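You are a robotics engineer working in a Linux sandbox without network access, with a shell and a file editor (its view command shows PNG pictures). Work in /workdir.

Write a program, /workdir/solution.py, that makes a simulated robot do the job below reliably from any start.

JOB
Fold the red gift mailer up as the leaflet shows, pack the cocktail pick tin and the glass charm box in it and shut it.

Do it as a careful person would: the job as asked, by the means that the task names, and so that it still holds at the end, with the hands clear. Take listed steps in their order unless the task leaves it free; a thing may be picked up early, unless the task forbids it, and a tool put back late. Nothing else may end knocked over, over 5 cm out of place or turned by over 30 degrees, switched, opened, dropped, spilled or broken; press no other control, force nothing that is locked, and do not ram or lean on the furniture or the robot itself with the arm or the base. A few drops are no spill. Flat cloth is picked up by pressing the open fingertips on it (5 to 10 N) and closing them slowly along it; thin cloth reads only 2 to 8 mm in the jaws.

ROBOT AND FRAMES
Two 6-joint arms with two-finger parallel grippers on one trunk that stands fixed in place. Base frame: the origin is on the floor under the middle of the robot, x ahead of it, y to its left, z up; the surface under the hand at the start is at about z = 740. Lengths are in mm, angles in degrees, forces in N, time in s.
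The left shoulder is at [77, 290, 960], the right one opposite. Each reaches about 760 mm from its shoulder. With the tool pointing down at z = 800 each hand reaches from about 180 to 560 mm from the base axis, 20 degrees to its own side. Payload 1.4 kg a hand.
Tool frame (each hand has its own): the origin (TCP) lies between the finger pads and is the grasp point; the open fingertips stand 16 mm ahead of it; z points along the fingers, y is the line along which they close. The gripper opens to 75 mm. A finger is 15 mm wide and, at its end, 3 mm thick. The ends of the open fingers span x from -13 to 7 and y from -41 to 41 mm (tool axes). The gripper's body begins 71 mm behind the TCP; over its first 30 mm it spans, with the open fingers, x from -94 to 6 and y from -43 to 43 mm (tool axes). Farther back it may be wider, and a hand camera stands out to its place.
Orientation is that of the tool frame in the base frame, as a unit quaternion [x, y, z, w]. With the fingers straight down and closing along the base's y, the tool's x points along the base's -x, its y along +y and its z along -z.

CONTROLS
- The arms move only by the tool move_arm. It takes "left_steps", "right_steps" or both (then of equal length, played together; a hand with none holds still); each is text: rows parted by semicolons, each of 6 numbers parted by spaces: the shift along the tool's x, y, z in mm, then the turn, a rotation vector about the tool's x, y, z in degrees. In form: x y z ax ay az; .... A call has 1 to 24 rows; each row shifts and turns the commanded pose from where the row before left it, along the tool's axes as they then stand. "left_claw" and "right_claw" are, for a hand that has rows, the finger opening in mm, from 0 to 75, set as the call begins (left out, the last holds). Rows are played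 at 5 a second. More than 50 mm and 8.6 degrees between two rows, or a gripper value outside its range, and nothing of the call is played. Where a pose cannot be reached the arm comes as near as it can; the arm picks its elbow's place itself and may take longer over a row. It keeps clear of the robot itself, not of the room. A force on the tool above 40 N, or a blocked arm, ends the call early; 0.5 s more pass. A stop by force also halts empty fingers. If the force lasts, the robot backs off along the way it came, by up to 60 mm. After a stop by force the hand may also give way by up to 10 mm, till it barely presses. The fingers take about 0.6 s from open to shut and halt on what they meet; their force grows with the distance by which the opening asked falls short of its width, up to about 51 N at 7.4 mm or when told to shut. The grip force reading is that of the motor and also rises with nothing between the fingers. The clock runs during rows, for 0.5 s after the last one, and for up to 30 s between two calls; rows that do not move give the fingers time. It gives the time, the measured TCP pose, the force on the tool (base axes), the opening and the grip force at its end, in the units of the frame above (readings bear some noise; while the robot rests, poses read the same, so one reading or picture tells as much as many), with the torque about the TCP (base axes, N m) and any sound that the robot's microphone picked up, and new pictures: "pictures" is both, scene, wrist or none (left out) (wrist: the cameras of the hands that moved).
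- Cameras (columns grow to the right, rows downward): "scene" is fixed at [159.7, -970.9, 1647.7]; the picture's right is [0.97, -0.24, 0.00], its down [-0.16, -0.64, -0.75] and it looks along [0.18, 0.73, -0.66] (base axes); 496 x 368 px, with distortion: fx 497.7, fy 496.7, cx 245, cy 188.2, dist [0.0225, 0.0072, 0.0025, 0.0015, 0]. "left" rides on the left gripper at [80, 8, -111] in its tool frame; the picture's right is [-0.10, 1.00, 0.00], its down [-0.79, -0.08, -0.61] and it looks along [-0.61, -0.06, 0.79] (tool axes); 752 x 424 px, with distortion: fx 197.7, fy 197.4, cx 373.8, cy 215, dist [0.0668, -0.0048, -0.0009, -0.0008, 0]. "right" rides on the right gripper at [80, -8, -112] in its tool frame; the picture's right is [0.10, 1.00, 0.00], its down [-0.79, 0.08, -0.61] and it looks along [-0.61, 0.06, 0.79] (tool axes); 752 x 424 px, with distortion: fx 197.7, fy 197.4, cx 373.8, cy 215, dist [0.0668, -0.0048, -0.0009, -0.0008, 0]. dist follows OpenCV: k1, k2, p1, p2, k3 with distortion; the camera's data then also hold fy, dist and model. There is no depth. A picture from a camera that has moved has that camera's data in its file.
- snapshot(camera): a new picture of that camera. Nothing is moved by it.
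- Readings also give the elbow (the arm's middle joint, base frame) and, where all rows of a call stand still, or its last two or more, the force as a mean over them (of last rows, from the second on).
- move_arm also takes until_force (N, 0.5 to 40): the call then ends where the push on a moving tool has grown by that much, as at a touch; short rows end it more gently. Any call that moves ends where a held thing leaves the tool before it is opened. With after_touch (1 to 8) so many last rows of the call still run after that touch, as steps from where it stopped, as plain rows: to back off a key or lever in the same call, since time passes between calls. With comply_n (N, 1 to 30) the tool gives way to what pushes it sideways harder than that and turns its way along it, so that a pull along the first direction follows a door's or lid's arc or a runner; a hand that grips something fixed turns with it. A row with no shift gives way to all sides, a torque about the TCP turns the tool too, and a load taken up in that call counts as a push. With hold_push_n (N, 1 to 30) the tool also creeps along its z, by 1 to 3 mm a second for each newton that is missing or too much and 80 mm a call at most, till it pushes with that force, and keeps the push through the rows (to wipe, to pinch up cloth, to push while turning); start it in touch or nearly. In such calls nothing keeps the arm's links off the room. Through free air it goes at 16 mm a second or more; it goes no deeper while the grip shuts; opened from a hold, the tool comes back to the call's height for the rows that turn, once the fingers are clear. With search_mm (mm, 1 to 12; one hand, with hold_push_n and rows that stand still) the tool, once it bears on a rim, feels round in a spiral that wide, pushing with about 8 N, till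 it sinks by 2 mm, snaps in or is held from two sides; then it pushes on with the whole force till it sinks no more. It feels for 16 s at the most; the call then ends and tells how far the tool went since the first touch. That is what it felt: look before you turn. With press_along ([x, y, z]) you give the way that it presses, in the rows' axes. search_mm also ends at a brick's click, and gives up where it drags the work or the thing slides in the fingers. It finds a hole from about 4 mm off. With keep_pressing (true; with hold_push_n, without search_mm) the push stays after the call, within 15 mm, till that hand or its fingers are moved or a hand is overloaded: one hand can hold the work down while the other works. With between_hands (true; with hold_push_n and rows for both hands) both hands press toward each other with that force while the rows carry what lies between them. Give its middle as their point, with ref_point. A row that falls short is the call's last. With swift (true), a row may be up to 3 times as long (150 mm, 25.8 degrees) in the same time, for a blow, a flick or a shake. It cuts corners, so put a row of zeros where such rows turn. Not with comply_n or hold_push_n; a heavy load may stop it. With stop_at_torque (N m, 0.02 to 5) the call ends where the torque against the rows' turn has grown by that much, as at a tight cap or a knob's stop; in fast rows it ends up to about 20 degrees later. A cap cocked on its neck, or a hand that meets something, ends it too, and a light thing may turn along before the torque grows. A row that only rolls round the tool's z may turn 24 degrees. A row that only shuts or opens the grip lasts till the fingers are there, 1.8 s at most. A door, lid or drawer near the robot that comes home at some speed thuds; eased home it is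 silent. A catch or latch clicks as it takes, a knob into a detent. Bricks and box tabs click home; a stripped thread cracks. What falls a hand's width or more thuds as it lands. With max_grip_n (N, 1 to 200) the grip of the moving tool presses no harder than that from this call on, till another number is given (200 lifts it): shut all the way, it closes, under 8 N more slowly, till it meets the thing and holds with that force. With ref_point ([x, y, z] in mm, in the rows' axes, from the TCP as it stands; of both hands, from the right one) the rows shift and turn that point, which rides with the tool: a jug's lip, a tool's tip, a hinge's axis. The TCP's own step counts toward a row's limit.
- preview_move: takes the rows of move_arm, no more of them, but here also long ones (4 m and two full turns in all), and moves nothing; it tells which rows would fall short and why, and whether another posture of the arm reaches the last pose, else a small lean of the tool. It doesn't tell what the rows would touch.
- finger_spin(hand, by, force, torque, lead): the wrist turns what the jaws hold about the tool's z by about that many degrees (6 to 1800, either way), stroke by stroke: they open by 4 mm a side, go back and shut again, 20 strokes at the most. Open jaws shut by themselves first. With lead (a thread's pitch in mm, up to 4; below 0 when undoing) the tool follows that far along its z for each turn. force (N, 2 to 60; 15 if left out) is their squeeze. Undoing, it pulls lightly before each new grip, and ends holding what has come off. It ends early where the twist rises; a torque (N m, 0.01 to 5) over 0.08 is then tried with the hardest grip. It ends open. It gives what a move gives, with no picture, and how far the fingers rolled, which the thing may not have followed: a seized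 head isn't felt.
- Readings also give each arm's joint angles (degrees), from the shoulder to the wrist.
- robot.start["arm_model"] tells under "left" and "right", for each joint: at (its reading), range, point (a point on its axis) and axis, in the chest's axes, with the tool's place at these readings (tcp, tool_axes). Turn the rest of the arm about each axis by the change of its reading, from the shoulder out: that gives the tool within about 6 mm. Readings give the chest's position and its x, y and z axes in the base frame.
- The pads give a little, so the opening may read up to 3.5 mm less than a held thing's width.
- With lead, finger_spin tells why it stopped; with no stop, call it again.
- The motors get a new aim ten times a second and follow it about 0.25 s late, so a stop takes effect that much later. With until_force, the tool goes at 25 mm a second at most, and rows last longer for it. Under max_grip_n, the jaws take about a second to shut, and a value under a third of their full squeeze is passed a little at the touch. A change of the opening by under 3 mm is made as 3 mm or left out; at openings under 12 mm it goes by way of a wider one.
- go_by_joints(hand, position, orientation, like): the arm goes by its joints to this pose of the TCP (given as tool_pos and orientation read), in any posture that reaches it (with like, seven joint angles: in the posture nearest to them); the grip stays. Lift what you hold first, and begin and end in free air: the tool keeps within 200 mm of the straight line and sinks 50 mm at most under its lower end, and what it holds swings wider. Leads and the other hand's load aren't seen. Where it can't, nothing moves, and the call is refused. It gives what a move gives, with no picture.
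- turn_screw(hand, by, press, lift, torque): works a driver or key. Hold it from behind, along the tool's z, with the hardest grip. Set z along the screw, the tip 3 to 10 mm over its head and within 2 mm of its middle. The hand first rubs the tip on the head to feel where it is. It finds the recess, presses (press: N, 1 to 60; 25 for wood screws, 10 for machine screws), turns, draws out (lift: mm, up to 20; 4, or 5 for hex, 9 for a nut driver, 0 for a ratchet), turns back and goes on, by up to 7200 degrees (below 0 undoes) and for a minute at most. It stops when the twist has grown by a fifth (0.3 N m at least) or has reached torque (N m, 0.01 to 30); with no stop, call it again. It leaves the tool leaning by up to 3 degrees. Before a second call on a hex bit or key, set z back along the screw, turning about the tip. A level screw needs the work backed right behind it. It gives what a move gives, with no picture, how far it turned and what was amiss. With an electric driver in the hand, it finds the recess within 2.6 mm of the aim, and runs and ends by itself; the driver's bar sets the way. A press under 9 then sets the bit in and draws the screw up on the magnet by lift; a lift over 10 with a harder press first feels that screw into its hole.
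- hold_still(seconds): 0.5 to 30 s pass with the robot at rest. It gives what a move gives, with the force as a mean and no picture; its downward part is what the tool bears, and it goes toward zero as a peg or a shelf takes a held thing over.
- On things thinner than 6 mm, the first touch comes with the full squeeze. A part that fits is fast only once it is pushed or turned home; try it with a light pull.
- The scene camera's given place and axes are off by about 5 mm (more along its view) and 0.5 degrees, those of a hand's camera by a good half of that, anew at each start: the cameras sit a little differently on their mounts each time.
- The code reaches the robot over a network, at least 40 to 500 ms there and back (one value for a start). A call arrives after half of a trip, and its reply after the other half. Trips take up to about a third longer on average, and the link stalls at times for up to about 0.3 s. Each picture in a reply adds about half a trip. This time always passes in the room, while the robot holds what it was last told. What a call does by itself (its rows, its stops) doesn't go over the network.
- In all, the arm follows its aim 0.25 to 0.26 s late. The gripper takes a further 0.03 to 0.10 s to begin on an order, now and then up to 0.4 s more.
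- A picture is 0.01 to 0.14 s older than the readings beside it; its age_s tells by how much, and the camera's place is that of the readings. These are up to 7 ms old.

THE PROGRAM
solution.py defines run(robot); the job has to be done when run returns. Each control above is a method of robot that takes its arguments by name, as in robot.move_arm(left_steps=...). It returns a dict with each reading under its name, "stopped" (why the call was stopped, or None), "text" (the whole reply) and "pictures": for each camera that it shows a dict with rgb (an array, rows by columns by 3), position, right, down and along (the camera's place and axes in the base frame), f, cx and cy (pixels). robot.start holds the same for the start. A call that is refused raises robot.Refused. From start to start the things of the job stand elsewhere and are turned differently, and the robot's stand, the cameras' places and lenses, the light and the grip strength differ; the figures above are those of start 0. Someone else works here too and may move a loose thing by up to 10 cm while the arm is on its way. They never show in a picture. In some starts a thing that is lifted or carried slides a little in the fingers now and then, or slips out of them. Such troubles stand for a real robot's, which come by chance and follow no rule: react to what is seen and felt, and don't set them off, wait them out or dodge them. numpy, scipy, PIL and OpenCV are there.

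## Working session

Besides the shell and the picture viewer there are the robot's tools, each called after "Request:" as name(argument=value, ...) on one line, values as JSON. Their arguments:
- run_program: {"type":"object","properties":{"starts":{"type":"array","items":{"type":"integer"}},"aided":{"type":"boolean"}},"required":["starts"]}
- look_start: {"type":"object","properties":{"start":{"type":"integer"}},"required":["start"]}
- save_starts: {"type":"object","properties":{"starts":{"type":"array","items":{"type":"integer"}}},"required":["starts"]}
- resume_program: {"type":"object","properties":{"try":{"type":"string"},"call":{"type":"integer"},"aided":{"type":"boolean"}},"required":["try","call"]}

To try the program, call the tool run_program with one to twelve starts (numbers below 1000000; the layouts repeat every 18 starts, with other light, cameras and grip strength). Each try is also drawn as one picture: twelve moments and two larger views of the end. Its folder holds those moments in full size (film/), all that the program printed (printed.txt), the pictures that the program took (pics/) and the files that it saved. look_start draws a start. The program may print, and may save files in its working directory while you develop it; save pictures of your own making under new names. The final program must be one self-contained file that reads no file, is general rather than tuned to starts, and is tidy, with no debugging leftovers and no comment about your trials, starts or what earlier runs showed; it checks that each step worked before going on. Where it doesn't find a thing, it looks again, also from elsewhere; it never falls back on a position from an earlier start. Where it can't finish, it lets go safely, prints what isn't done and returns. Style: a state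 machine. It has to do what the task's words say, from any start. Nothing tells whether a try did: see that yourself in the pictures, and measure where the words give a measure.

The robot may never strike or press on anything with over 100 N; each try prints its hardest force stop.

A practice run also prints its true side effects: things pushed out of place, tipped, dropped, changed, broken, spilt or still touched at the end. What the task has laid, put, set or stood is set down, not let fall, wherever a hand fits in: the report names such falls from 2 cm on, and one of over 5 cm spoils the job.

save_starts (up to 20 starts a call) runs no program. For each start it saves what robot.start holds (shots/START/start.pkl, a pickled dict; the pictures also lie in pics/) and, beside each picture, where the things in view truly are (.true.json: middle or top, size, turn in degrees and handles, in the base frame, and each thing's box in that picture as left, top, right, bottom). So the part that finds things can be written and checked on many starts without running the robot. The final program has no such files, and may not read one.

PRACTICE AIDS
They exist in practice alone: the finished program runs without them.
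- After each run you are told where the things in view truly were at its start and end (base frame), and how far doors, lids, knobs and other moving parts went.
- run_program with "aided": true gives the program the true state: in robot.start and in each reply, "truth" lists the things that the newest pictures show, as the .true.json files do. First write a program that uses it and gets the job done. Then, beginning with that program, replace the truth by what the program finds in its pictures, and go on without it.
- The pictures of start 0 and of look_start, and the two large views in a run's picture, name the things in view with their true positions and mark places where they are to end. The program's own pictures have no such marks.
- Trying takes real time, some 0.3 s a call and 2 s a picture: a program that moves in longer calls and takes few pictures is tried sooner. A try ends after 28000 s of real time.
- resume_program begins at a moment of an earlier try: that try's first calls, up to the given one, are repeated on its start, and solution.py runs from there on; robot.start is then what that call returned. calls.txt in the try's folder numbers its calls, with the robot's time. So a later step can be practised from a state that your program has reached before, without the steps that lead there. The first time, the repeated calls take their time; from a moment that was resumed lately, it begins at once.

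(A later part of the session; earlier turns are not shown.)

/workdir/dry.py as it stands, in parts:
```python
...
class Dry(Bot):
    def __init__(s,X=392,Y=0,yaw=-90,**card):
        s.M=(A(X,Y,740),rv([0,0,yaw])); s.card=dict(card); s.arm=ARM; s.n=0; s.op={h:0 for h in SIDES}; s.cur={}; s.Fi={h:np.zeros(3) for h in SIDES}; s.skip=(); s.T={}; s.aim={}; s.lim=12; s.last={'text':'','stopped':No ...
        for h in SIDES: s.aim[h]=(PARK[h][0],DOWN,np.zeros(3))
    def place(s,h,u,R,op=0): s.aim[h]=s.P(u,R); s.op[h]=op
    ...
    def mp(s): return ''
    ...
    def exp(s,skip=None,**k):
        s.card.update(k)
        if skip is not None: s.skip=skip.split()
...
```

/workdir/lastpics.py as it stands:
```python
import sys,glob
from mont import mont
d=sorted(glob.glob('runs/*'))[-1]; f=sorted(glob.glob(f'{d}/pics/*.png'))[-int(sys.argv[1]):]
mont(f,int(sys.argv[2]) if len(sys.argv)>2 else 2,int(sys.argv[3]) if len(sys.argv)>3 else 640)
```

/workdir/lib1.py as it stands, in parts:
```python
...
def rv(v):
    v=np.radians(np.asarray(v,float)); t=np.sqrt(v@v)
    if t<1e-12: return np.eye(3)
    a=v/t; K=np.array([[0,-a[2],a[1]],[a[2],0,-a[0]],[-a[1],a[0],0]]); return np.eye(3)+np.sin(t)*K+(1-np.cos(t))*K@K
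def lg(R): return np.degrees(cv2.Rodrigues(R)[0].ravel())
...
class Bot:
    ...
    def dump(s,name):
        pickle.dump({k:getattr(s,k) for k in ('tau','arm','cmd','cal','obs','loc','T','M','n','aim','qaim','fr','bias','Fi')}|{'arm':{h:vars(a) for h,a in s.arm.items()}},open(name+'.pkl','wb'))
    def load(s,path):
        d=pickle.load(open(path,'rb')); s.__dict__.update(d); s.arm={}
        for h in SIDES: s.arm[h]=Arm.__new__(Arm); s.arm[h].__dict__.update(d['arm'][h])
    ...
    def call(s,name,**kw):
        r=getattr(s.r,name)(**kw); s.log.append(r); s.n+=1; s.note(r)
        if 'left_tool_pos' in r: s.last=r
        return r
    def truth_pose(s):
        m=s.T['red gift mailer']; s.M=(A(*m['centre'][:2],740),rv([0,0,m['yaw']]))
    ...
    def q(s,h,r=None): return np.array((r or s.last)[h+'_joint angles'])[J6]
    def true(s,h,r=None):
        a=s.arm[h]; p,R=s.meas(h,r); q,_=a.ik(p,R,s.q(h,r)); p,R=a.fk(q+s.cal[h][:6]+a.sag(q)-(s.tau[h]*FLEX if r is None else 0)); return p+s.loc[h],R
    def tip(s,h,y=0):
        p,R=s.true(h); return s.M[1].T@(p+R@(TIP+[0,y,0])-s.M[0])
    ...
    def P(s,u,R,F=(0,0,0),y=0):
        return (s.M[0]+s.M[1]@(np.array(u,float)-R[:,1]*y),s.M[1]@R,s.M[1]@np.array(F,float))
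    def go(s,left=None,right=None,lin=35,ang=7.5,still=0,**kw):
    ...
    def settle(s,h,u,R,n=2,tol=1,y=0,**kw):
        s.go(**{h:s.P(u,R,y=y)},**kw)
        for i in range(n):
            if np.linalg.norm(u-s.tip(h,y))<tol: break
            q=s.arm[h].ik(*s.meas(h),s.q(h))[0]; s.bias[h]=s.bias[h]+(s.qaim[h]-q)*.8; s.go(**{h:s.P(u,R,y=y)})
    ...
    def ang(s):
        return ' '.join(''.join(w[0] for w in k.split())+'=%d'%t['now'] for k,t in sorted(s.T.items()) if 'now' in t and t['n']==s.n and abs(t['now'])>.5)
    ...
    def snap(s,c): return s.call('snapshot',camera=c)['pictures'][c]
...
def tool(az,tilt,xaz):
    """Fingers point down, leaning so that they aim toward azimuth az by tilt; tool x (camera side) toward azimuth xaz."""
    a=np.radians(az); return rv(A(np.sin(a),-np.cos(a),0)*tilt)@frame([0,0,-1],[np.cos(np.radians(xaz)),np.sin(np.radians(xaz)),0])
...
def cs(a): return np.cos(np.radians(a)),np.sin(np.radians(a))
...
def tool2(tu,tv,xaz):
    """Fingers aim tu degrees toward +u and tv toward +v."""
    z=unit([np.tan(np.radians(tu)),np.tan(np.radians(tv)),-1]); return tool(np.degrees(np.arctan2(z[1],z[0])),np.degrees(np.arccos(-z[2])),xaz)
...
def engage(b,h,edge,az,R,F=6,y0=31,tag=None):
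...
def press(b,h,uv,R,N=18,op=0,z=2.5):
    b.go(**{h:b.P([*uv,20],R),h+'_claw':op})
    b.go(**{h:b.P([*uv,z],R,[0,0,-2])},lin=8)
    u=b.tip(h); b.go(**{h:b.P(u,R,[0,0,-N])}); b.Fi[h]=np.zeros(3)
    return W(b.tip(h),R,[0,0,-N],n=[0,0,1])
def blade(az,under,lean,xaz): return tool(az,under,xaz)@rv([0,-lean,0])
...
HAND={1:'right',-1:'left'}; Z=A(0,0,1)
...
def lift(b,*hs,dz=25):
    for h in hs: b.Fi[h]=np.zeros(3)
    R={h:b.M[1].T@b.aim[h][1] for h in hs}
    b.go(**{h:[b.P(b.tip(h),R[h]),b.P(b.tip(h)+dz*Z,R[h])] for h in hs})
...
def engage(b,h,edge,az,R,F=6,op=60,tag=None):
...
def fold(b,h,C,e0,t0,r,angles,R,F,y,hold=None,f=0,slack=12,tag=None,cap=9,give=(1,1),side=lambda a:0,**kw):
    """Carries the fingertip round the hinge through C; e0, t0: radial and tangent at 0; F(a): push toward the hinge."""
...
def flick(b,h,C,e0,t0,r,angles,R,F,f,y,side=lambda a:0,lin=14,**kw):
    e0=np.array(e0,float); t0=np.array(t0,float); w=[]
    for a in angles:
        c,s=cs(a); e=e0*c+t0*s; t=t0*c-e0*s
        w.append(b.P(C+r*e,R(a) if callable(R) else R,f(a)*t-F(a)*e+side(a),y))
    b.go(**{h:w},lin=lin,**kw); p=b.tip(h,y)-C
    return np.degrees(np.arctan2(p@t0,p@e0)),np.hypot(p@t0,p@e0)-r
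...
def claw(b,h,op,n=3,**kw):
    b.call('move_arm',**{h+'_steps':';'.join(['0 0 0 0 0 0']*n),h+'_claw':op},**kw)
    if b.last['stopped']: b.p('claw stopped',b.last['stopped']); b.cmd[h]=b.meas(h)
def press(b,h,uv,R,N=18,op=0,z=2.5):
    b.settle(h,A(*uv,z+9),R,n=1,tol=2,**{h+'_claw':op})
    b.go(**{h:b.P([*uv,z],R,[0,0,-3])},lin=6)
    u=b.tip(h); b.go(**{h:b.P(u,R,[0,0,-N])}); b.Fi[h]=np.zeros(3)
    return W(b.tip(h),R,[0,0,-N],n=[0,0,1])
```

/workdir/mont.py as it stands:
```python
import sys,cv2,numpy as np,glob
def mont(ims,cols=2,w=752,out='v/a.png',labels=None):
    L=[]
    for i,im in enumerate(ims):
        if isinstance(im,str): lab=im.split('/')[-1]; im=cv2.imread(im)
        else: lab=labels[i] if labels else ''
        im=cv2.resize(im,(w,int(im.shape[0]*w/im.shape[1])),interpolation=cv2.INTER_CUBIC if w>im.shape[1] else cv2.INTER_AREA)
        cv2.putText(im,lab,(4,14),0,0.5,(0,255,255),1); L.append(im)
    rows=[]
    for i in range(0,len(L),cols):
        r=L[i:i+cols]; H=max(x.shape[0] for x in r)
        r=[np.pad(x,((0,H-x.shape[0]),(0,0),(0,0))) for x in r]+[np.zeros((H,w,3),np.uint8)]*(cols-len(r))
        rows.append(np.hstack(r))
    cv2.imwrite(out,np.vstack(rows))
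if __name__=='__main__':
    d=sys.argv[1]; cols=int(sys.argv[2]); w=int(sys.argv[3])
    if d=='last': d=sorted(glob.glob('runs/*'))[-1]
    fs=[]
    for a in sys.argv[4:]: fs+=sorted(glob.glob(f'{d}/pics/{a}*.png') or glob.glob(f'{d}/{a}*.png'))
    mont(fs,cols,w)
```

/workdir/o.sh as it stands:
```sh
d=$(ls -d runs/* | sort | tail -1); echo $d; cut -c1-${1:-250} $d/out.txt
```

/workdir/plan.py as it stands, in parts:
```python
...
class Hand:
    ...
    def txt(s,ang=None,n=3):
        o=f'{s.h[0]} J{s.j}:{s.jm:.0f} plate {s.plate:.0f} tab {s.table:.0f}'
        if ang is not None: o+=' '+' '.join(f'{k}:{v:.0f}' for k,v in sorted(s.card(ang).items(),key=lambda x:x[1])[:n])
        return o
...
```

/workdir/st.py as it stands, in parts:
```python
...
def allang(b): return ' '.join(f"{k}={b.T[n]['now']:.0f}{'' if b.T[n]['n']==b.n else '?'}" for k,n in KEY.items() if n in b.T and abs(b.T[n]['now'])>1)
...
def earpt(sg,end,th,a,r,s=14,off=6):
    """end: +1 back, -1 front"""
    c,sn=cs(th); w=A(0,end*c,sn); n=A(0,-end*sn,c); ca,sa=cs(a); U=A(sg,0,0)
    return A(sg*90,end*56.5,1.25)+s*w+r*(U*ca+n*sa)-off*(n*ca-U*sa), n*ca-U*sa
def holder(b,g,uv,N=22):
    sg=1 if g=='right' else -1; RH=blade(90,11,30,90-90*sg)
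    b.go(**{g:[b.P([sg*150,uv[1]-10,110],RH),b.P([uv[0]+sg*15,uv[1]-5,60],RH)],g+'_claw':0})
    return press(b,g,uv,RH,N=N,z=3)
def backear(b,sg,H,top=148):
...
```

```bash
cd /workdir; sh o.sh; tail -1 $(ls -d runs/* | tail -1)/calls.txt | cut -c1-200
```

```text
runs/052_start10
170 ear bw=84 fw=83 lbe=0 lfe=-1 rbe=59 rfe=-1 rlw=1 M(0 0 1 y0 t0)
171 rest bw=82 fw=83 lbe=0 lfe=-1 rbe=27 rfe=-1 rlw=1 M(-1 1 1 y1 t0)
172 ear 40 [-3.3  1.5  6. ] bw=84 fw=83 lbe=0 lfe=-1 rbe=53 rfe=-1 rlw=1 M(-1 1 1 y1 t0)
173 ear 65 [-2.7  4.   7.2] bw=85 fw=83 lbe=0 lfe=-1 rbe=74 rfe=-1 rlw=1 M(-1 1 1 y1 t0)
174 ear 90 [-2.2  6.   7.4] bw=86 fw=83 lbe=0 lfe=-1 rbe=99 rfe=-1 rlw=1 M(-1 1 1 y1 t0)
175 ear 115 [-6.   8.1 10.4] bw=71 fw=83 lbe=0 lfe=-1 l=3 rbe=127 rfe=-1 rlw=1 M(-1 1 1 y1 t0)
176 ear 135 [-6.2  9.5 10.8] bw=70 fw=83 lbe=0 lfe=-1 l=3 rbe=146 rfe=-1 rlw=1 M(-1 1 1 y1 t0)
177 ear 148 [-7.2 10.3 11.4] bw=69 fw=83 lbe=0 lfe=-1 l=3 rbe=157 rfe=-1 rlw=1 M(-1 1 1 y1 t0)
178 rest bw=69 fw=83 lbe=0 lfe=-1 rbe=80 rfe=-1 rlw=1 M(-1 1 1 y1 t0)
182 ear 15 [  3.8 -16.5  -2.9] bw=69 fw=83 lbe=0 lfe=-1 llw=4 l=3 rfe=-1 M(-1 1 1 y1 t0)
183 ear 40 [  9.1 -30.1  -7.7] bw=69 fw=83 lbe=0 lfe=-1 llw=4 l=3 rfe=-1 M(-1 1 1 y1 t0)
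184 ear 65 [  9.9 -20.6 -11.5] bw=69 fw=95 lbe=0 lfe=-1 l=3 rbe=80 rfe=24 M(-1 1 1 y1 t0)
185 ear 90 [ 15.7 -27.5 -12.4] bw=69 fw=104 lbe=0 lfe=-1 low=1 l=3 rbe=80 rfe=24 row=-4 rwt=3 M(-2 1 3 y1 t1)
186 ear 112 [ 22.2 -30.4 -10.5] bw=69 fw=113 lbe=0 lfe=-1 low=2 l=3 rbe=80 rfe=22 row=-8 rwt=6 M(-2 1 5 y1 t2)
187 ear 130 [ 12.  -27.5  -9.1] bw=69 fw=113 lbe=0 lfe=-1 low=1 l=3 rbe=80 rfe=13 row=-4 rwt=3 M(-3 2 3 y1 t1)
188 pinch 34 [ 72.6 -72.3  17. ] bw=69 fw=114 lbe=0 lfe=-1 low=1 l=3 rbe=80 rfe=12 row=-4 rwt=3 M(-3 2 3 y1 t1)
189 pinch 26 [ 68.9 -68.1  17.9] bw=69 fw=113 lbe=0 lfe=-1 low=1 l=3 rbe=80 rfe=11 row=-3 rwt=2 M(-3 2 3 y1 t1)
191 rest bw=69 fw=83 lbe=0 lfe=-1 low=0 l=3 rbe=80 rfe=9 rwt=1 M(-2 10 1 y6 t0)
fw=84 bw=69? l=3? lfe=-1 llw=4 rfe=10 rbe=80 rwt=1 rlw=1? M(-3 10 1 y6 t0)
202 ear bw=77 fw=83 lbe=61 lfe=-1 llw=4 low=0 rbe=80 rfe=9 rwt=1 M(0 0 1 y0 t0)
203 rest bw=78 fw=83 lbe=28 lfe=-1 llw=4 low=0 rbe=80 rfe=9 rwt=1 M(1 0 1 y0 t0)
204 ear 40 [ 3.6 -4.4  1.1] bw=78 fw=83 lbe=58 lfe=-1 llw=4 low=0 rbe=80 rfe=9 rwt=1 M(1 0 1 y0 t0)
205 ear 65 [5.7 0.1 3.5] bw=78 fw=83 lbe=79 lfe=-1 llw=4 low=0 rbe=80 rfe=9 rwt=1 M(1 0 1 y0 t0)
206 ear 90 [6.3 4.7 6.5] bw=77 fw=83 lbe=101 lfe=-1 llw=4 low=0 rbe=80 rfe=9 rwt=1 M(1 0 1 y0 t0)
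207 ear 115 [8.6 3.8 6. ] bw=73 fw=83 lbe=128 lfe=-1 llw=4 low=0 l=3 rbe=80 rfe=9 rwt=1 M(1 0 1 y0 t0)
208 ear 135 [9.1 5.9 6.1] bw=71 fw=83 lbe=146 lfe=-1 llw=4 low=0 l=3 rbe=80 rfe=9 rwt=1 M(1 0 1 y0 t0)
209 ear 148 [4.9 3.9 6.8] bw=71 fw=83 lbe=151 lfe=-1 llw=4 low=0 l=3 rbe=80 rfe=9 rwt=1 M(1 0 1 y0 t0)
210 rest bw=71 fw=83 lbe=79 lfe=-1 llw=4 low=0 rbe=80 rfe=9 rwt=1 M(1 0 1 y0 t0)
214 ear 15 [ 3.2 -0.1  0.8] bw=71 fw=93 lbe=79 lfe=13 low=0 l=3 rbe=80 rfe=9 rwt=1 M(1 0 1 y0 t0)
215 ear 40 [-1.2 -8.1 -2.3] bw=71 fw=96 lbe=79 lfe=22 l=3 rbe=80 rfe=9 rwt=1 M(1 0 1 y0 t0)
216 ear 65 [ -9.4 -16.9  -7.9] bw=71 fw=95 lbe=79 lfe=23 l=3 rbe=80 rfe=9 rwt=1 M(1 2 1 y-1 t0)
217 ear 90 [-19.1 -25.8  -9.5] bw=71 fw=100 lbe=79 lfe=23 low=-2 lwt=1 l=3 rbe=80 rfe=9 rwt=1 M(1 2 2 y-1 t1)
218 ear 112 [-32.1 -36.3  -8.9] bw=71 fw=100 lbe=79 lfe=23 low=-2 lwt=2 l=3 rbe=80 rfe=9 row=0 rwt=1 M(1 2 2 y-1 t1)
219 ear 130 [-38.2 -38.   -6.9] bw=71 fw=101 lbe=79 lfe=22 low=-2 lwt=2 l=3 rbe=80 rfe=8 row=0 rwt=1 M(2 2 2 y-1 t1)
220 pinch 34 [-104.6  -83.4   21.5] bw=71 fw=101 lbe=79 lfe=21 low=-2 lwt=2 l=3 rbe=80 rfe=8 row=0 rwt=1 M(2 2 3 y-1 t1)
221 pinch 26 [-104.4  -80.9   20.3] bw=71 fw=100 lbe=79 lfe=21 low=-2 lwt=1 l=3 rbe=80 rfe=8 row=0 rwt=1 M(3 2 2 y-1 t0)
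223 rest bw=71 fw=83 lbe=79 lfe=8 lwt=1 l=3 rbe=80 rfe=7 row=0 rwt=1 M(7 7 1 y-3 t0)
fw=84? bw=71? l=3? lfe=9 lbe=79 lwt=1 llw=4 rfe=7 rbe=80 rwt=1 rlw=1 M(7 7 1 y-3 t0)
calls 225
223 417.3 s move_arm
```

```bash
cd /workdir; cat > lg.py <<'E'
import sys,glob
exec(open('lib1.py').read())
d=sorted(glob.glob('runs/*'))[-1] if len(sys.argv)<5 else sys.argv[4]
log=pickle.load(open(d+'/log.pkl','rb')); S=pickle.load(open(d+'/s1.pkl','rb')); h=sys.argv[1]; n0=S['n']-len(log)+1
b=Bot.__new__(Bot); b.load(d+'/s1.pkl')
for n in range(int(sys.argv[2]),int(sys.argv[3])+1):
    r=log[n-n0]
    if h+'_tool_pos' not in r: continue
    m=[t for t in r.get('truth',[]) if t['name']=='red gift mailer']
    if m: b.M=(A(*m[0]['centre'][:2],740),rv([0,0,m[0]['yaw']]))
    p,R=b.true(h,r); Q=b.M[1].T; a=r.get('aim',{}).get(h)
    print(n,'%.0f'%r['clock'],Q@(p+R@TIP-b.M[0]),'e',Q@(p+R@TIP-a[0]) if a else '','re',lg(a[1].T@R) if a else '','q',b.q(h,r),'F',Q@np.array(r[h+'_ft_force']),r[h+'_opening'])
E
python3 lg.py right 178 186; python3 lg.py left 211 216
```

```text
178 343 [153.2  12.7  65.2] e [2.  6.4 5.2] re [ 1.3 -0.2 -0.6] q [ 17.4  15.8 133.7  -0.2  63.  -73.2] F [-2.1  3.1 -2.3] 0.0
179 345 [147.9 -96.5  26.6] e [-3.1  5.3  4.9] re [ 0.6 -0.5 -0.1] q [ 29.7   7.5 158.3 -18.   72.3 -62. ] F [1.3 0.2 4.4] 46.0
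180 346 [127.4 -96.7  13.4] e [1.4 4.7 3.8] re [0.2 0.3 0.3] q [ 34.7  13.4 156.1 -22.2  75.3 -57.3] F [ 8.7 -7.  14.1] 46.0
181 347 [127.2 -97.3  13.3] e [1.2 4.1 3.7] re [0.6 0.3 0.3] q [ 35.1  13.4 156.5 -22.9  75.8 -56.8] F [ 7.6 -3.  19.3] 46.0
182 348 [129.9 -93.6  11.7] e [  2.8 -15.7  -0.9] re [-2.6  0.   2.1] q [ 31.   14.6 153.7 -18.3  70.2 -59.3] F [ 3.1 -9.4 14.4] 46.4
183 349 [129.1 -93.   10. ] e [  7.7 -29.8  -4.4] re [-5.   0.   4.3] q [ 28.1  16.1 152.  -16.2  65.1 -60.5] F [ 11.5 -14.4  25.1] 46.4
184 350 [119.7 -73.5   9.2] e [  8.7 -20.3  -9. ] re [-3.6  1.2  3.2] q [ 25.7  20.9 142.9  -7.9  60.7 -61.8] F [ 4.4 -5.4  1. ] 45.6
185 351 [112.4 -75.1  11.8] e [ 14.2 -27.4  -9.8] re [-3.9  2.5  4.1] q [ 27.3  23.4 134.2   5.   61.4 -59. ] F [10.1 -9.8  7.1] 45.6
186 352 [101.9 -79.   16.1] e [ 20.5 -30.6  -7.8] re [-4.5  4.6  4.8] q [ 30.2  26.8 124.9  17.6  63.4 -55.6] F [11.6 -8.2  5.7] 45.6
211 397 [-149.1  -97.3   25.1] e [3.6 0.8 3.5] re [ 0.1 -0.2 -0. ] q [ 31.4   7.3 158.8 -16.9  75.5 -50.7] F [-2.3 -0.1  2.1] 45.6
212 398 [-123.9  -99.6   10.6] e [ 3.9 -1.5  1. ] re [ 0.2  0.7 -0.4] q [ 37.4  14.6 155.6 -21.4  79.3 -45.2] F [-5.  -4.9  5.4] 45.6
213 399 [-124.9  -98.8   10.8] e [ 2.9 -0.7  1.2] re [ 0.4  0.3 -0.3] q [ 36.8  14.6 155.8 -21.8  78.7 -45.8] F [-0.4 -2.1  5.9] 45.6
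214 400 [-125.   -73.6   14.2] e [3.5 0.9 1.6] re [ 0.6 -1.2  0.3] q [ 30.5  16.3 152.8 -21.   72.6 -51.4] F [-0.5 -3.9  0.4] 45.6
215 401 [-123.2  -67.2   13.5] e [-0.7 -7.2 -0.8] re [ 1.8 -1.3 -0.4] q [ 27.5  17.8 151.7 -21.5  67.8 -53.2] F [-3.8 -8.8  4.9] 45.6
216 402 [-119.8  -70.6   12.4] e [ -8.6 -16.5  -5.8] re [ 3.2  0.2 -1.9] q [ 23.9  19.9 144.7  -9.8  61.  -53.5] F [-3.6 -7.9  2.6] 45.6
```

```bash
cd /workdir; cat >> st.py <<'E'
def frontear(b,sg,top=150,th=83,r=33,a0=30):
    h=HAND[sg]; k='lr'[sg>0]+'fe'
    R=lambda a:rv([90-th,0,0])@tool(0,0,-90-sg*(90-a)); p=lambda a,s=36:earpt(sg,-1,th,a,r,s,0)[0]
    b.exp(skip=k); b.go(**{h:[b.P([sg*165,-30,100],R(110)),b.P(p(5,75),R(a0))],h+'_claw':36}); b.settle(h,p(5,64),R(a0),n=1,tol=2)
    b.go(**{h:b.P(p(5),R(a0))},lin=8); b.p(b.n,'down',b.tip(h)-p(5),b.ang(),b.mp())
    b.exp(**{k:a0}); b.go(**{h:b.P(p(a0),R(a0)),h+'_claw':0},lin=4,still=2,max_grip_n=15); b.p(b.n,'shut',b.tip(h)-p(a0),b.ang(),b.mp(),b.last[h+'_opening'])
    for a in (60,90,120,top):
        b.exp(**{k:a}); b.go(**{h:[b.P(p(x),R(x)) for x in (a-20,a-10,a)]},lin=8); b.p(b.n,'ear',a,b.tip(h)-p(a),b.ang(),b.mp())
    b.call('hold_still',seconds=4); b.exp(**{k:85})
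    b.go(**{h:[b.P(p(x),R(x)) for x in np.linspace(top,88,7)]},lin=8); b.p(b.n,'back',b.ang(),b.mp())
    claw(b,h,24,max_grip_n=200); b.go(**{h:[b.P(p(88,75),R(88)),b.P([sg*165,-30,100],R(110))]},lin=12); b.p(b.n,'rest',b.ang(),b.mp())
def sidehold(b,g,u=135,N=18):
    sg=1 if g=='right' else -1; RH=blade(90,5,25,90-90*sg)
    b.go(**{g:[b.P([sg*(u+40),-5,100],RH),b.P([sg*(u+15),-5,40],RH)],g+'_claw':40})
    return press(b,g,(sg*u,-5),RH,N=N,z=4,op=40)
E
cat > e30.py <<'E'
def go30(b):
    for sg in (1,-1):
        H=sidehold(b,HAND[-sg],160); frontear(b,sg); lift(b,HAND[-sg],dz=90)
        b.p(allang(b),b.mp()); b.snap('scene'); b.truth_pose()
@guard
def run(b):
    b.load('/workdir/runs/050_start10/s1.pkl'); b.snap('scene'); b.truth_pose()
    R=tool2(-45,0,-20); b.go(right=b.P([200,100,110],R)); lift(b,'left',dz=60)
    for sg in (1,-1):
        H=holder(b,HAND[-sg],(-sg*40,6)); backear(b,sg,H); lift(b,HAND[-sg],dz=90)
        b.go(**{HAND[-sg]:b.P([-sg*190,0,110],blade(90,8,30,90+90*sg))},pictures='scene'); b.p(allang(b),b.mp()); b.truth_pose()
    b.dump('s0'); b.p('calls',b.n); go30(b); b.p('calls',b.n)
E
cat > t12.py <<'E'
exec(open('dry.py').read()); exec(compile(open('e30.py').read(),'e','exec'))
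b=Dry(395,bw=71,l=4,fw=84,rbe=80,lbe=80); b.place('right',[190,0,110],blade(90,8,30,0),0); b.place('left',[-150,10,60],blade(90,15,35,180),0)
go30(b); print(ARM['right'].rng)
E
python3 t12.py; cat lib1.py st.py e30.py > solution.py
```

```text
3 press:332<sidehold:63<go30:3 lF:low=2@2/2 lF:lwt=-1@2/2 lF:liw=-1@2/2
4 press:333<sidehold:63<go30:3 lF:low=2@0/6 lF:lwt=-1@0/6 lF:liw=-1@0/6
Traceback (most recent call last):
  File "/workdir/t12.py", line 3, in <module>
    go30(b); print(ARM['right'].rng)
    ~~~~^^^
  File "e", line 3, in go30
    go30(b); print(ARM['right'].rng)
    
  File "st", line 54, in frontear
KeyError: 'right_opening'
```

```bash
cd /workdir; sed -i "s/s.last={'text':'','stopped':None}/s.last=__import__('collections').defaultdict(float,text='',stopped=None)/" dry.py; python3 t12.py
```

```text
3 press:332<sidehold:63<go30:3 lF:low=2@2/2 lF:lwt=-1@2/2 lF:liw=-1@2/2
4 press:333<sidehold:63<go30:3 lF:low=2@0/6 lF:lwt=-1@0/6 lF:liw=-1@0/6
12 frontear:56<go30:3 rF:fw=3@6/6
13 frontear:58<go30:3 rF:fw=3@0/13
15 lift:279<go30:3 lF:low=2@0/11 lF:lwt=-1@0/11 lF:liw=-1@0/11
18 press:332<sidehold:63<go30:3 rF:row=2@2/2 rF:rwt=-1@2/2 rF:riw=-1@2/2
19 press:333<sidehold:63<go30:3 rF:row=2@0/6 rF:rwt=-1@0/6 rF:riw=-1@0/6
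27 frontear:56<go30:3 lF:fw=3@6/6
28 frontear:58<go30:3 lF:fw=3@0/13
30 lift:279<go30:3 rF:row=2@0/11 rF:rwt=-1@0/11 rF:riw=-1@0/11
[[-148.  173.]
 [ -88.  118.]
 [   2.  175.]
 [ -88.   88.]
 [   2.  178.]
 [-118.  118.]]
```

```bash
cd /workdir; python3 - <<'E'
exec(open('dry.py').read())
for a in (0,10,20,30):
  for X in (380,410):
    R=rv([7,0,0])@tool(0,0,-90-(90-a)); x=Hand('right',[123,-60,36],R,20,X=X); print(a,X,x.q,x.txt())
E
cat lib1.py st.py e30.py > solution.py
```

```text
0 380 [ 29.2  15.6 134.4  23.2  93.4 119. ] r J6:-1 plate 104 tab 51
0 410 [ 26.4  20.1 127.8  25.1  93.1 116.2] r J6:2 plate 134 tab 51
10 380 [ 28.6  16.6 132.6  23.9  93.4 108.4] r J6:10 plate 105 tab 51
10 410 [ 25.9  21.1 125.9  26.   93.1 105.7] r J6:12 plate 135 tab 51
20 380 [ 28.2  17.7 130.7  24.7  93.3  98. ] r J6:20 plate 97 tab 52
20 410 [ 25.6  22.2 123.9  26.8  93.   95.5] r J6:23 plate 126 tab 52
30 380 [ 28.1  18.9 128.7  25.5  93.3  88. ] r J6:30 plate 83 tab 52
30 410 [ 25.6  23.4 121.8  27.7  93.   85.5] r J6:33 plate 112 tab 52
```

Request:
resume_program(try="runs/050_start10", call=156, aided=true)

```text
start 10: the program ran to its end; ended at 460 s after 80 calls; force stops 0; side effects: none; picture: runs/053_start10/film.png
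truly, at the start (base frame, mm): red gift mailer middle [364.0, 6.0, 741.0], turned -83.0 degrees; cocktail pick tin middle [413.0, 258.0, 749.0], turned -40.0 degrees; red gift mailer inside top [368.0, 6.0, 743.0], turned -83.0 degrees; glass charm box middle [423.0, -311.0, 750.0], turned -116.0 degrees; red gift mailer left wall top middle [344.0, 165.0, 741.0], turned to 0.0 degrees (shut 90.0, open 0.0); red gift mailer left inner wall middle [340.0, 199.0, 741.0], turned to 0.0 degrees (shut 90.0, open 0.0); red gift mailer right front ear middle [293.0, -119.0, 741.0], turned to -0.0 degrees (shut 90.0, open 0.0); red gift mailer left outer wall middle [349.0, 130.0, 741.0], turned to -0.0 degrees (shut 90.0, open 0.0); red gift mailer right outer wall middle [380.0, -118.0, 741.0], turned to -0.0 degrees (shut 90.0, open 0.0); red gift mailer right wall top middle [384.0, -153.0, 741.0], turned to 0.0 degrees (shut 90.0, open 0.0); red gift mailer right inner wall middle [389.0, -187.0, 741.0], turned to 0.0 degrees (shut 90.0, open 0.0); red gift mailer left back ear middle [436.0, 131.0, 741.0], turned to 0.0 degrees (shut 90.0, open 0.0); red gift mailer left front ear middle [264.0, 109.0, 741.0], turned to -0.0 degrees (shut 90.0, open 0.0); red gift mailer front wall middle [277.0, -5.0, 741.0], turned to 0.0 degrees (shut 90.0, open 0.0); red gift mailer right back ear middle [465.0, -97.0, 741.0], turned to 0.0 degrees (shut 90.0, open 0.0); red gift mailer left lid wing middle [525.0, 132.0, 741.0], turned to 0.0 degrees (shut 90.0, open 0.0)
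truly, at the end (base frame, mm): red gift mailer middle [397.0, 5.0, 742.0], turned -89.0 degrees; cocktail pick tin middle [421.0, 268.0, 749.0], turned -29.0 degrees; red gift mailer inside top [401.0, 5.0, 743.0], turned -89.0 degrees; glass charm box middle [423.0, -311.0, 750.0], turned -116.0 degrees; red gift mailer left front ear middle [361.0, 96.0, 774.0], turned to 86.3 degrees (shut 90.0, open 0.0); red gift mailer right wall top middle [399.0, -155.0, 742.0], turned to -0.4 degrees (shut 90.0, open 0.0); red gift mailer right lid wing middle [489.0, -99.0, 855.0], turned to 1.3 degrees (shut 90.0, open 0.0); red gift mailer right back ear middle [441.0, -89.0, 778.0], turned to 80.2 degrees (shut 90.0, open 0.0); red gift mailer right front ear middle [363.0, -87.0, 774.0], turned to 86.7 degrees (shut 90.0, open 0.0); red gift mailer right inner wall middle [399.0, -189.0, 742.0], turned to 0.4 degrees (shut 90.0, open 0.0); red gift mailer right outer wall middle [398.0, -120.0, 742.0], turned to 0.0 degrees (shut 90.0, open 0.0); red gift mailer left wall top middle [395.0, 165.0, 742.0], turned to -0.3 degrees (shut 90.0, open 0.0); red gift mailer left inner wall middle [395.0, 199.0, 743.0], turned to 0.4 degrees (shut 90.0, open 0.0); red gift mailer left outer wall middle [396.0, 130.0, 742.0], turned to 0.6 degrees (shut 90.0, open 0.0); red gift mailer left back ear middle [439.0, 99.0, 778.0], turned to 80.8 degrees (shut 90.0, open 0.0); red gift mailer left lid wing middle [485.0, 111.0, 855.0], turned to 4.5 degrees (shut 90.0, open 0.0)
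truly, parts that move: red gift mailer left wall top turns from 90 (shut) to 0 (open) degrees: 0 at the start, -0.3 to 0.5 on the way, -0.3 at the end; red gift mailer left inner wall turns from 90 (shut) to 0 (open) degrees: 0 at the start, 0 to 0.5 on the way, 0.4 at the end; red gift mailer right front ear turns from 90 (shut) to 0 (open) degrees: -0 at the start, -1 to 149.5 on the way, 86.7 at the end; red gift mailer left outer wall turns from 90 (shut) to 0 (open) degrees: -0 at the start, -1 to 0.7 on the way, 0.6 at the end; red gift mailer right outer wall turns from 90 (shut) to 0 (open) degrees: -0 at the start, -0.1 to 0.3 on the way, 0 at the end; red gift mailer right wall top turns from 90 (shut) to 0 (open) degrees: 0 at the start, -0.4 to 0.2 on the way, -0.4 at the end; red gift mailer right inner wall turns from 90 (shut) to 0 (open) degrees: 0 at the start, 0 to 0.4 on the way, 0.4 at the end; red gift mailer left back ear turns from 90 (shut) to 0 (open) degrees: 0 at the start, -0.9 to 156.5 on the way, 80.8 at the end
```

```bash
cd /workdir; sh o.sh; tail -1 $(ls -d runs/* | tail -1)/calls.txt | cut -c1-200
```

```text
runs/053_start10
170 ear bw=84 fw=83 lbe=0 lfe=-1 rbe=58 rfe=-1 rlw=1 M(0 0 1 y0 t0)
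171 rest bw=81 fw=83 lbe=0 lfe=-1 rbe=26 rfe=-1 rlw=1 M(-1 1 1 y1 t0)
172 ear 40 [-3.5  1.   6.2] bw=84 fw=83 lbe=0 lfe=-1 rbe=54 rfe=-1 rlw=1 M(-1 1 1 y1 t0)
173 ear 65 [-2.9  5.   7.9] bw=85 fw=83 lbe=0 lfe=-1 rbe=74 rfe=-1 rlw=1 M(-1 1 1 y1 t0)
174 ear 90 [-2.9  7.5  8.4] bw=86 fw=83 lbe=0 lfe=-1 rbe=100 rfe=-1 rlw=1 M(-1 1 1 y1 t0)
175 ear 115 [-5.   6.8  9.3] bw=72 fw=83 lbe=0 lfe=-1 l=3 rbe=126 rfe=-1 rlw=1 M(-1 1 1 y1 t0)
176 ear 135 [-6.6  9.7 10.8] bw=69 fw=83 lbe=0 lfe=-1 l=3 rbe=146 rfe=-1 rlw=1 M(-1 1 1 y1 t0)
177 ear 148 [-6.3 10.9 11.3] bw=68 fw=83 lbe=0 lfe=-1 l=3 rbe=157 rfe=-1 rlw=1 M(-1 1 1 y1 t0)
178 rest bw=68 fw=83 lbe=0 lfe=-1 rbe=80 rfe=-1 rlw=1 M(-1 1 1 y1 t0)
fw=83? bw=69 l=4? llw=4 rbe=80 rlw=1 M(-1 1 1 y1 t0)
189 ear bw=78 fw=83 lbe=62 lfe=-1 llw=4 l=3 rbe=80 rfe=-1 M(0 0 1 y0 t0)
190 rest bw=78 fw=83 lbe=29 lfe=-1 llw=4 l=3 rbe=80 rfe=-1 M(0 0 1 y0 t0)
191 ear 40 [ 3.9 -1.4  2.4] bw=81 fw=83 lbe=56 lfe=-1 llw=4 l=3 rbe=80 rfe=-1 M(0 0 1 y0 t0)
192 ear 65 [5.5 1.9 3.9] bw=81 fw=83 lbe=77 lfe=-1 llw=4 l=3 rbe=80 rfe=-1 M(0 0 1 y0 t0)
193 ear 90 [6.4 3.4 4.1] bw=83 fw=83 lbe=102 lfe=-1 llw=4 l=3 rbe=80 rfe=-1 M(0 0 1 y0 t0)
194 ear 115 [10.4  4.3  6.4] bw=72 fw=83 lbe=129 lfe=-1 llw=4 l=3 rbe=80 rfe=-1 M(0 0 1 y0 t0)
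195 ear 135 [10.3  7.4  7.3] bw=71 fw=83 lbe=147 lfe=-1 llw=4 l=3 rbe=80 rfe=-1 rlw=1 M(0 0 1 y0 t0)
196 ear 148 [8.3 7.4 7.4] bw=70 fw=83 lbe=156 lfe=-1 llw=4 l=3 rbe=80 rfe=-1 rlw=1 M(0 0 1 y0 t0)
197 rest bw=70 fw=83 lbe=80 lfe=-1 llw=4 l=3 rbe=80 rfe=-1 M(0 0 1 y0 t0)
fw=83? bw=71 l=4? lbe=81 llw=4 rbe=80 rlw=1 M(0 0 1 y0 t0)
calls 199
207 down [ 1.4 -0.5 -1.6] fw=83 lbe=80 lfe=-1 llw=4 rbe=80 rfe=-1 rlw=1 M(0 0 2 y0 t0)
208 shut [ 3.7 -2.  -4. ] fw=84 lbe=80 lfe=-1 llw=4 low=-1 rbe=80 rfe=31 rlw=1 M(0 -1 2 y-1 t0) 2.3
209 ear 60 [ 1.6 -1.2 -2.8] bw=71 fw=84 lbe=80 lfe=-1 rbe=80 rfe=59 rlw=1 M(0 0 2 y0 t0)
210 ear 90 [ 0.7 -0.7 -2.4] bw=71 fw=84 lbe=80 lfe=-1 rbe=80 rfe=89 rlw=1 M(0 0 3 y0 t1)
211 ear 120 [-0.9  0.3 -1.8] bw=71 fw=83 lbe=80 lfe=-1 rbe=80 rfe=119 rlw=1 M(0 0 2 y0 t0)
212 ear 150 [-2.1  0.7 -2.9] bw=71 fw=83 lbe=80 lfe=-1 llw=4 rbe=80 rfe=149 M(0 1 2 y0 t0)
214 back bw=71 fw=83 lbe=80 lfe=-1 rbe=80 rfe=88 rlw=1 M(0 1 2 y0 t0)
216 rest fw=83 lbe=80 lfe=-1 llw=4 rbe=80 rfe=86 rlw=1 M(0 1 2 y0 t0)
fw=83 bw=71? l=4? lbe=81 llw=4 rfe=87 rbe=80 rlw=1 M(0 1 2 y0 t0)
227 down [-1.3  0.3  0.2] fw=83 lbe=80 lfe=-1 llw=4 rbe=80 rfe=86 rlw=1 M(0 -1 2 y0 t0)
228 shut [-3.9 -4.2 -2.1] fw=88 lbe=80 lfe=13 llw=4 rbe=80 rfe=86 rlw=1 M(0 0 2 y0 t0) 12.5
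229 ear 60 [-0.7 -0.6 -0.8] fw=83 lbe=80 lfe=58 llw=4 low=0 rbe=80 rfe=86 rlw=1 M(0 0 2 y0 t0)
230 ear 90 [-0.8 -0.4 -0.1] bw=71 fw=83 lbe=80 lfe=88 llw=4 low=0 rbe=80 rfe=86 M(0 0 2 y0 t0)
231 ear 120 [-0.4  0.5  0.7] bw=71 fw=83 lbe=80 lfe=118 llw=4 low=0 rbe=80 rfe=86 M(0 0 2 y0 t0)
232 ear 150 [-0.6  1.1  1.2] bw=71 fw=84 lbe=80 lfe=148 low=0 rbe=80 rfe=86 rlw=1 M(0 0 2 y0 t0)
234 back bw=71 fw=83 lbe=80 lfe=87 llw=4 low=0 rbe=80 rfe=86 M(0 0 2 y0 t0)
236 rest fw=83 lbe=80 lfe=86 llw=4 low=0 rbe=80 rfe=86 rlw=1 M(0 0 2 y0 t0)
fw=83 bw=71? l=4? lfe=86 lbe=81 llw=4 rfe=87 rbe=80 rlw=1 M(0 0 2 y0 t0)
calls 238
236 459.6 s snapshot
```

```bash
cd /workdir; cat >> st.py <<'E'
def uphold(b,sg):
    h=HAND[sg]; R=tool2(-45*sg,0,-90+70*sg); pt=lambda u,r,a:A(sg*u,60+r*cs(a)[0],r*cs(a)[1]); b.exp(skip='rlw llw l')
    b.go(**{h:[b.P([sg*200,0,110],R),b.P(pt(185,140,56),R),b.P(pt(102,136,56),R)],h+'_claw':0})
    b.exp(bw=90); b.go(**{h:[b.P(pt(102,136,a),R) for a in (70,82,93)]},lin=10); b.p('up',b.ang(),b.mp())
    b.exp(bw=85); b.go(**{h:[b.P(pt(102,136,78),R),b.P(pt(190,136,76),R)]},lin=20); b.p('rest',b.ang(),b.mp())
def basehold(b,g,u=28,N=22):
    sg=1 if g=='right' else -1; RH=blade(90+90*sg,10,24,270); b.exp(skip='base')
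    b.go(**{g:[b.P([sg*170,-30,120],RH),b.P([sg*(u+15),-25,100],RH)],g+'_claw':0})
    return press(b,g,(sg*u,-2),RH,N=N,z=3.5)
def side1(b,sg,H):
    h,g=HAND[sg],HAND[-sg]; k='lr'[sg>0]; az=90+90*sg; R=lambda un:blade(az,un,20,270); U=A(sg,0,0); C=A(sg*93.3,0,1.25); op=56
    b.exp(skip=f'{k}iw {k}wt {k}ow'); b.go(**{h:b.P([sg*215,0,60],R(8))})
    y,E=engage(b,h,(sg*223,0),az,R(8),F=6,op=op,tag='eng'); r=np.linalg.norm(E-C)
    b.exp(**{k+'ow':50}); a,dr=flick(b,h,C,U,Z,r,(8,18,30,42,52),lambda a:R(8+a*.3),lambda a:np.interp(a,[20,50],[6,2.5]),lambda a:1.5,y); b.p('flick',a,dr,b.ang(),b.mp())
    return y,R,C,U
E
cat > e31.py <<'E'
def go31(b):
    H=sidehold(b,'left',160); uphold(b,1); lift(b,'left',dz=90)
    H=basehold(b,'left'); b.dump('s0'); b.p('calls',b.n)
    y,R,C,U=side1(b,1,H); h='right'
    b.snap('right')
    for a in (65,80,92):
        b.exp(row=a); f=fold(b,h,C,U,Z,np.interp(a,[50,90],[126,112]),(a,),R(24),0,y,('left',H),f=1.5,tag='ow',give=(0,0),cap=4)
    b.snap('right'); b.snap('left')
@guard
def run(b):
    b.load('/workdir/runs/053_start10/s1.pkl'); b.snap('scene'); b.truth_pose(); go31(b); b.p('calls',b.n)
E
cat > t12.py <<'E'
exec(open('dry.py').read()); exec(compile(open('e31.py').read(),'e','exec'))
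b=Dry(397,bw=71,l=4,fw=84,rbe=80,lbe=80,rfe=86,lfe=86); b.place('right',[160,-5,95],blade(90,5,25,0),40); b.place('left',[-165,-30,100],tool(0,0,-110),24)
go31(b)
E
python3 t12.py; cat lib1.py st.py e31.py > solution.py
```

```text
3 press:332<sidehold:63<go31:2 lF:low=2@2/2 lF:lwt=-1@2/2 lF:liw=-1@2/2
4 press:333<sidehold:63<go31:2 lF:low=2@0/6 lF:lwt=-1@0/6 lF:liw=-1@0/6
8 lift:279<go31:2 lF:low=2@0/11 lF:lwt=-1@0/11 lF:liw=-1@0/11
16 engage:296<side1:76<go31:4 r:table=6@3/3
17 engage:297<side1:76<go31:4 r:table=6@9/14
18 engage:298<side1:76<go31:4 r:table=6@0/1
19 flick:320<side1:77<go31:4 r:table=6@0/10 rB:riw=-6@0/10
```

Request:
resume_program(try="runs/053_start10", call=236, aided=true)

```text
start 10: the program ran to its end; ended at 505 s after 29 calls; force stops 0; side effects: gift box is still touched; picture: runs/054_start10/film.png
truly, at the start (base frame, mm): red gift mailer middle [364.0, 6.0, 741.0], turned -83.0 degrees; cocktail pick tin middle [413.0, 258.0, 749.0], turned -40.0 degrees; red gift mailer inside top [368.0, 6.0, 743.0], turned -83.0 degrees; glass charm box middle [423.0, -311.0, 750.0], turned -116.0 degrees; red gift mailer left wall top middle [344.0, 165.0, 741.0], turned to 0.0 degrees (shut 90.0, open 0.0); red gift mailer left inner wall middle [340.0, 199.0, 741.0], turned to 0.0 degrees (shut 90.0, open 0.0); red gift mailer right front ear middle [293.0, -119.0, 741.0], turned to -0.0 degrees (shut 90.0, open 0.0); red gift mailer left outer wall middle [349.0, 130.0, 741.0], turned to -0.0 degrees (shut 90.0, open 0.0); red gift mailer right outer wall middle [380.0, -118.0, 741.0], turned to -0.0 degrees (shut 90.0, open 0.0); red gift mailer right wall top middle [384.0, -153.0, 741.0], turned to 0.0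 degrees (shut 90.0, open 0.0); red gift mailer right inner wall middle [389.0, -187.0, 741.0], turned to 0.0 degrees (shut 90.0, open 0.0); red gift mailer left back ear middle [436.0, 131.0, 741.0], turned to 0.0 degrees (shut 90.0, open 0.0); red gift mailer left front ear middle [264.0, 109.0, 741.0], turned to -0.0 degrees (shut 90.0, open 0.0); red gift mailer front wall middle [277.0, -5.0, 741.0], turned to 0.0 degrees (shut 90.0, open 0.0); red gift mailer right back ear middle [465.0, -97.0, 741.0], turned to 0.0 degrees (shut 90.0, open 0.0); red gift mailer left lid wing middle [525.0, 132.0, 741.0], turned to 0.0 degrees (shut 90.0, open 0.0)
truly, at the end (base frame, mm): red gift mailer middle [397.0, 6.0, 741.0], turned -89.0 degrees; cocktail pick tin middle [421.0, 268.0, 749.0], turned -29.0 degrees; red gift mailer inside top [401.0, 6.0, 743.0], turned -89.0 degrees; glass charm box middle [423.0, -311.0, 750.0], turned -116.0 degrees; red gift mailer front wall middle [337.0, 5.0, 773.0], turned to 83.3 degrees (shut 90.0, open 0.0); red gift mailer left front ear middle [361.0, 97.0, 774.0], turned to 86.3 degrees (shut 90.0, open 0.0); red gift mailer back wall middle [457.0, 6.0, 773.0], turned to 83.8 degrees (shut 90.0, open 0.0); red gift mailer left back ear middle [431.0, 100.0, 774.0], turned to 80.8 degrees (shut 90.0, open 0.0); red gift mailer right lid wing middle [463.0, -99.0, 859.0], turned to 1.4 degrees (shut 90.0, open 0.0); red gift mailer lid middle [462.0, 6.0, 859.0], turned to 3.9 degrees (shut 90.0, open 0.0); red gift mailer left outer wall middle [396.0, 131.0, 742.0], turned to 0.0 degrees (shut 90.0, open 0.0); red gift mailer tuck flap middle [466.0, 6.0, 942.0], turned to -0.8 degrees (shut 90.0, open 0.0); red gift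 mailer right back ear middle [433.0, -88.0, 774.0], turned to 80.2 degrees (shut 90.0, open 0.0); red gift mailer right front ear middle [363.0, -86.0, 774.0], turned to 86.7 degrees (shut 90.0, open 0.0); red gift mailer left wall top middle [395.0, 165.0, 742.0], turned to -0.2 degrees (shut 90.0, open 0.0); red gift mailer left lid wing middle [460.0, 111.0, 859.0], turned to 4.5 degrees (shut 90.0, open 0.0)
truly, parts that move: red gift mailer left wall top turns from 90 (shut) to 0 (open) degrees: 0 at the start, -0.3 to 0.5 on the way, -0.2 at the end; red gift mailer left inner wall turns from 90 (shut) to 0 (open) degrees: 0 at the start, 0 to 0.5 on the way, 0.2 at the end; red gift mailer right front ear turns from 90 (shut) to 0 (open) degrees: -0 at the start, -1 to 149.5 on the way, 86.7 at the end; red gift mailer left outer wall turns from 90 (shut) to 0 (open) degrees: -0 at the start, -1 to 0.7 on the way, 0 at the end; red gift mailer right outer wall turns from 90 (shut) to 0 (open) degrees: -0 at the start, -0.1 to 0.3 on the way, 0.1 at the end; red gift mailer right wall top turns from 90 (shut) to 0 (open) degrees: 0 at the start, -0.4 to 3 on the way, 3 at the end; red gift mailer right inner wall turns from 90 (shut) to 0 (open) degrees: 0 at the start, -1.6 to 0.4 on the way, -1.6 at the end; red gift mailer left back ear turns from 90 (shut) to 0 (open) degrees: 0 at the start, -0.9 to 156.5 on the way, 80.8 at the end
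```

```bash
cd /workdir; sh o.sh; tail -1 $(ls -d runs/* | tail -1)/calls.txt | cut -c1-200; python3 lastpics.py 3 2 700
```

```text
runs/054_start10
up lbe=80 lfe=86 llw=4 l=3 rbe=80 rfe=86 rlw=1 tf=0 M(0 0 2 y0 t0)
rest bw=85 fw=83 lbe=80 lfe=86 llw=4 rbe=80 rlw=1 M(0 0 2 y0 t0)
calls 253
260 eng (-15.2 3.5) (-2.4 3.6) (-2.5 3.5) M(-1 0 1 y0 t0)
flick 56.25574622187039 -4.702312971990651 bw=85 fw=83 lbe=80 lfe=86 l=3 rbe=80 rfe=86 riw=-1 rlw=1 M(-1 0 1 y0 t0)
263 ow 65: 69 r+0.9 x-2.2 f0.4 bw=85 fw=83 lbe=80 lfe=86 llw=4 l=3 rbe=80 rfe=86 rlw=1 M(-1 0 1 y0 t0)
264 ow 80: 84 r+2.1 x-0.7 f0.0 bw=85 fw=83 lbe=80 lfe=86 llw=4 l=3 rbe=80 rfe=86 rlw=1 tf=0 M(-1 0 1 y0 t0)
265 ow 92: 96 r+5.0 x-4.0 f-0.7 bw=83 fw=83 lbe=80 lfe=86 llw=4 l=3 rbe=80 rfe=86 rlw=1 tf=0 M(-1 0 1 y0 t0)
calls 267
265 505.3 s snapshot
```

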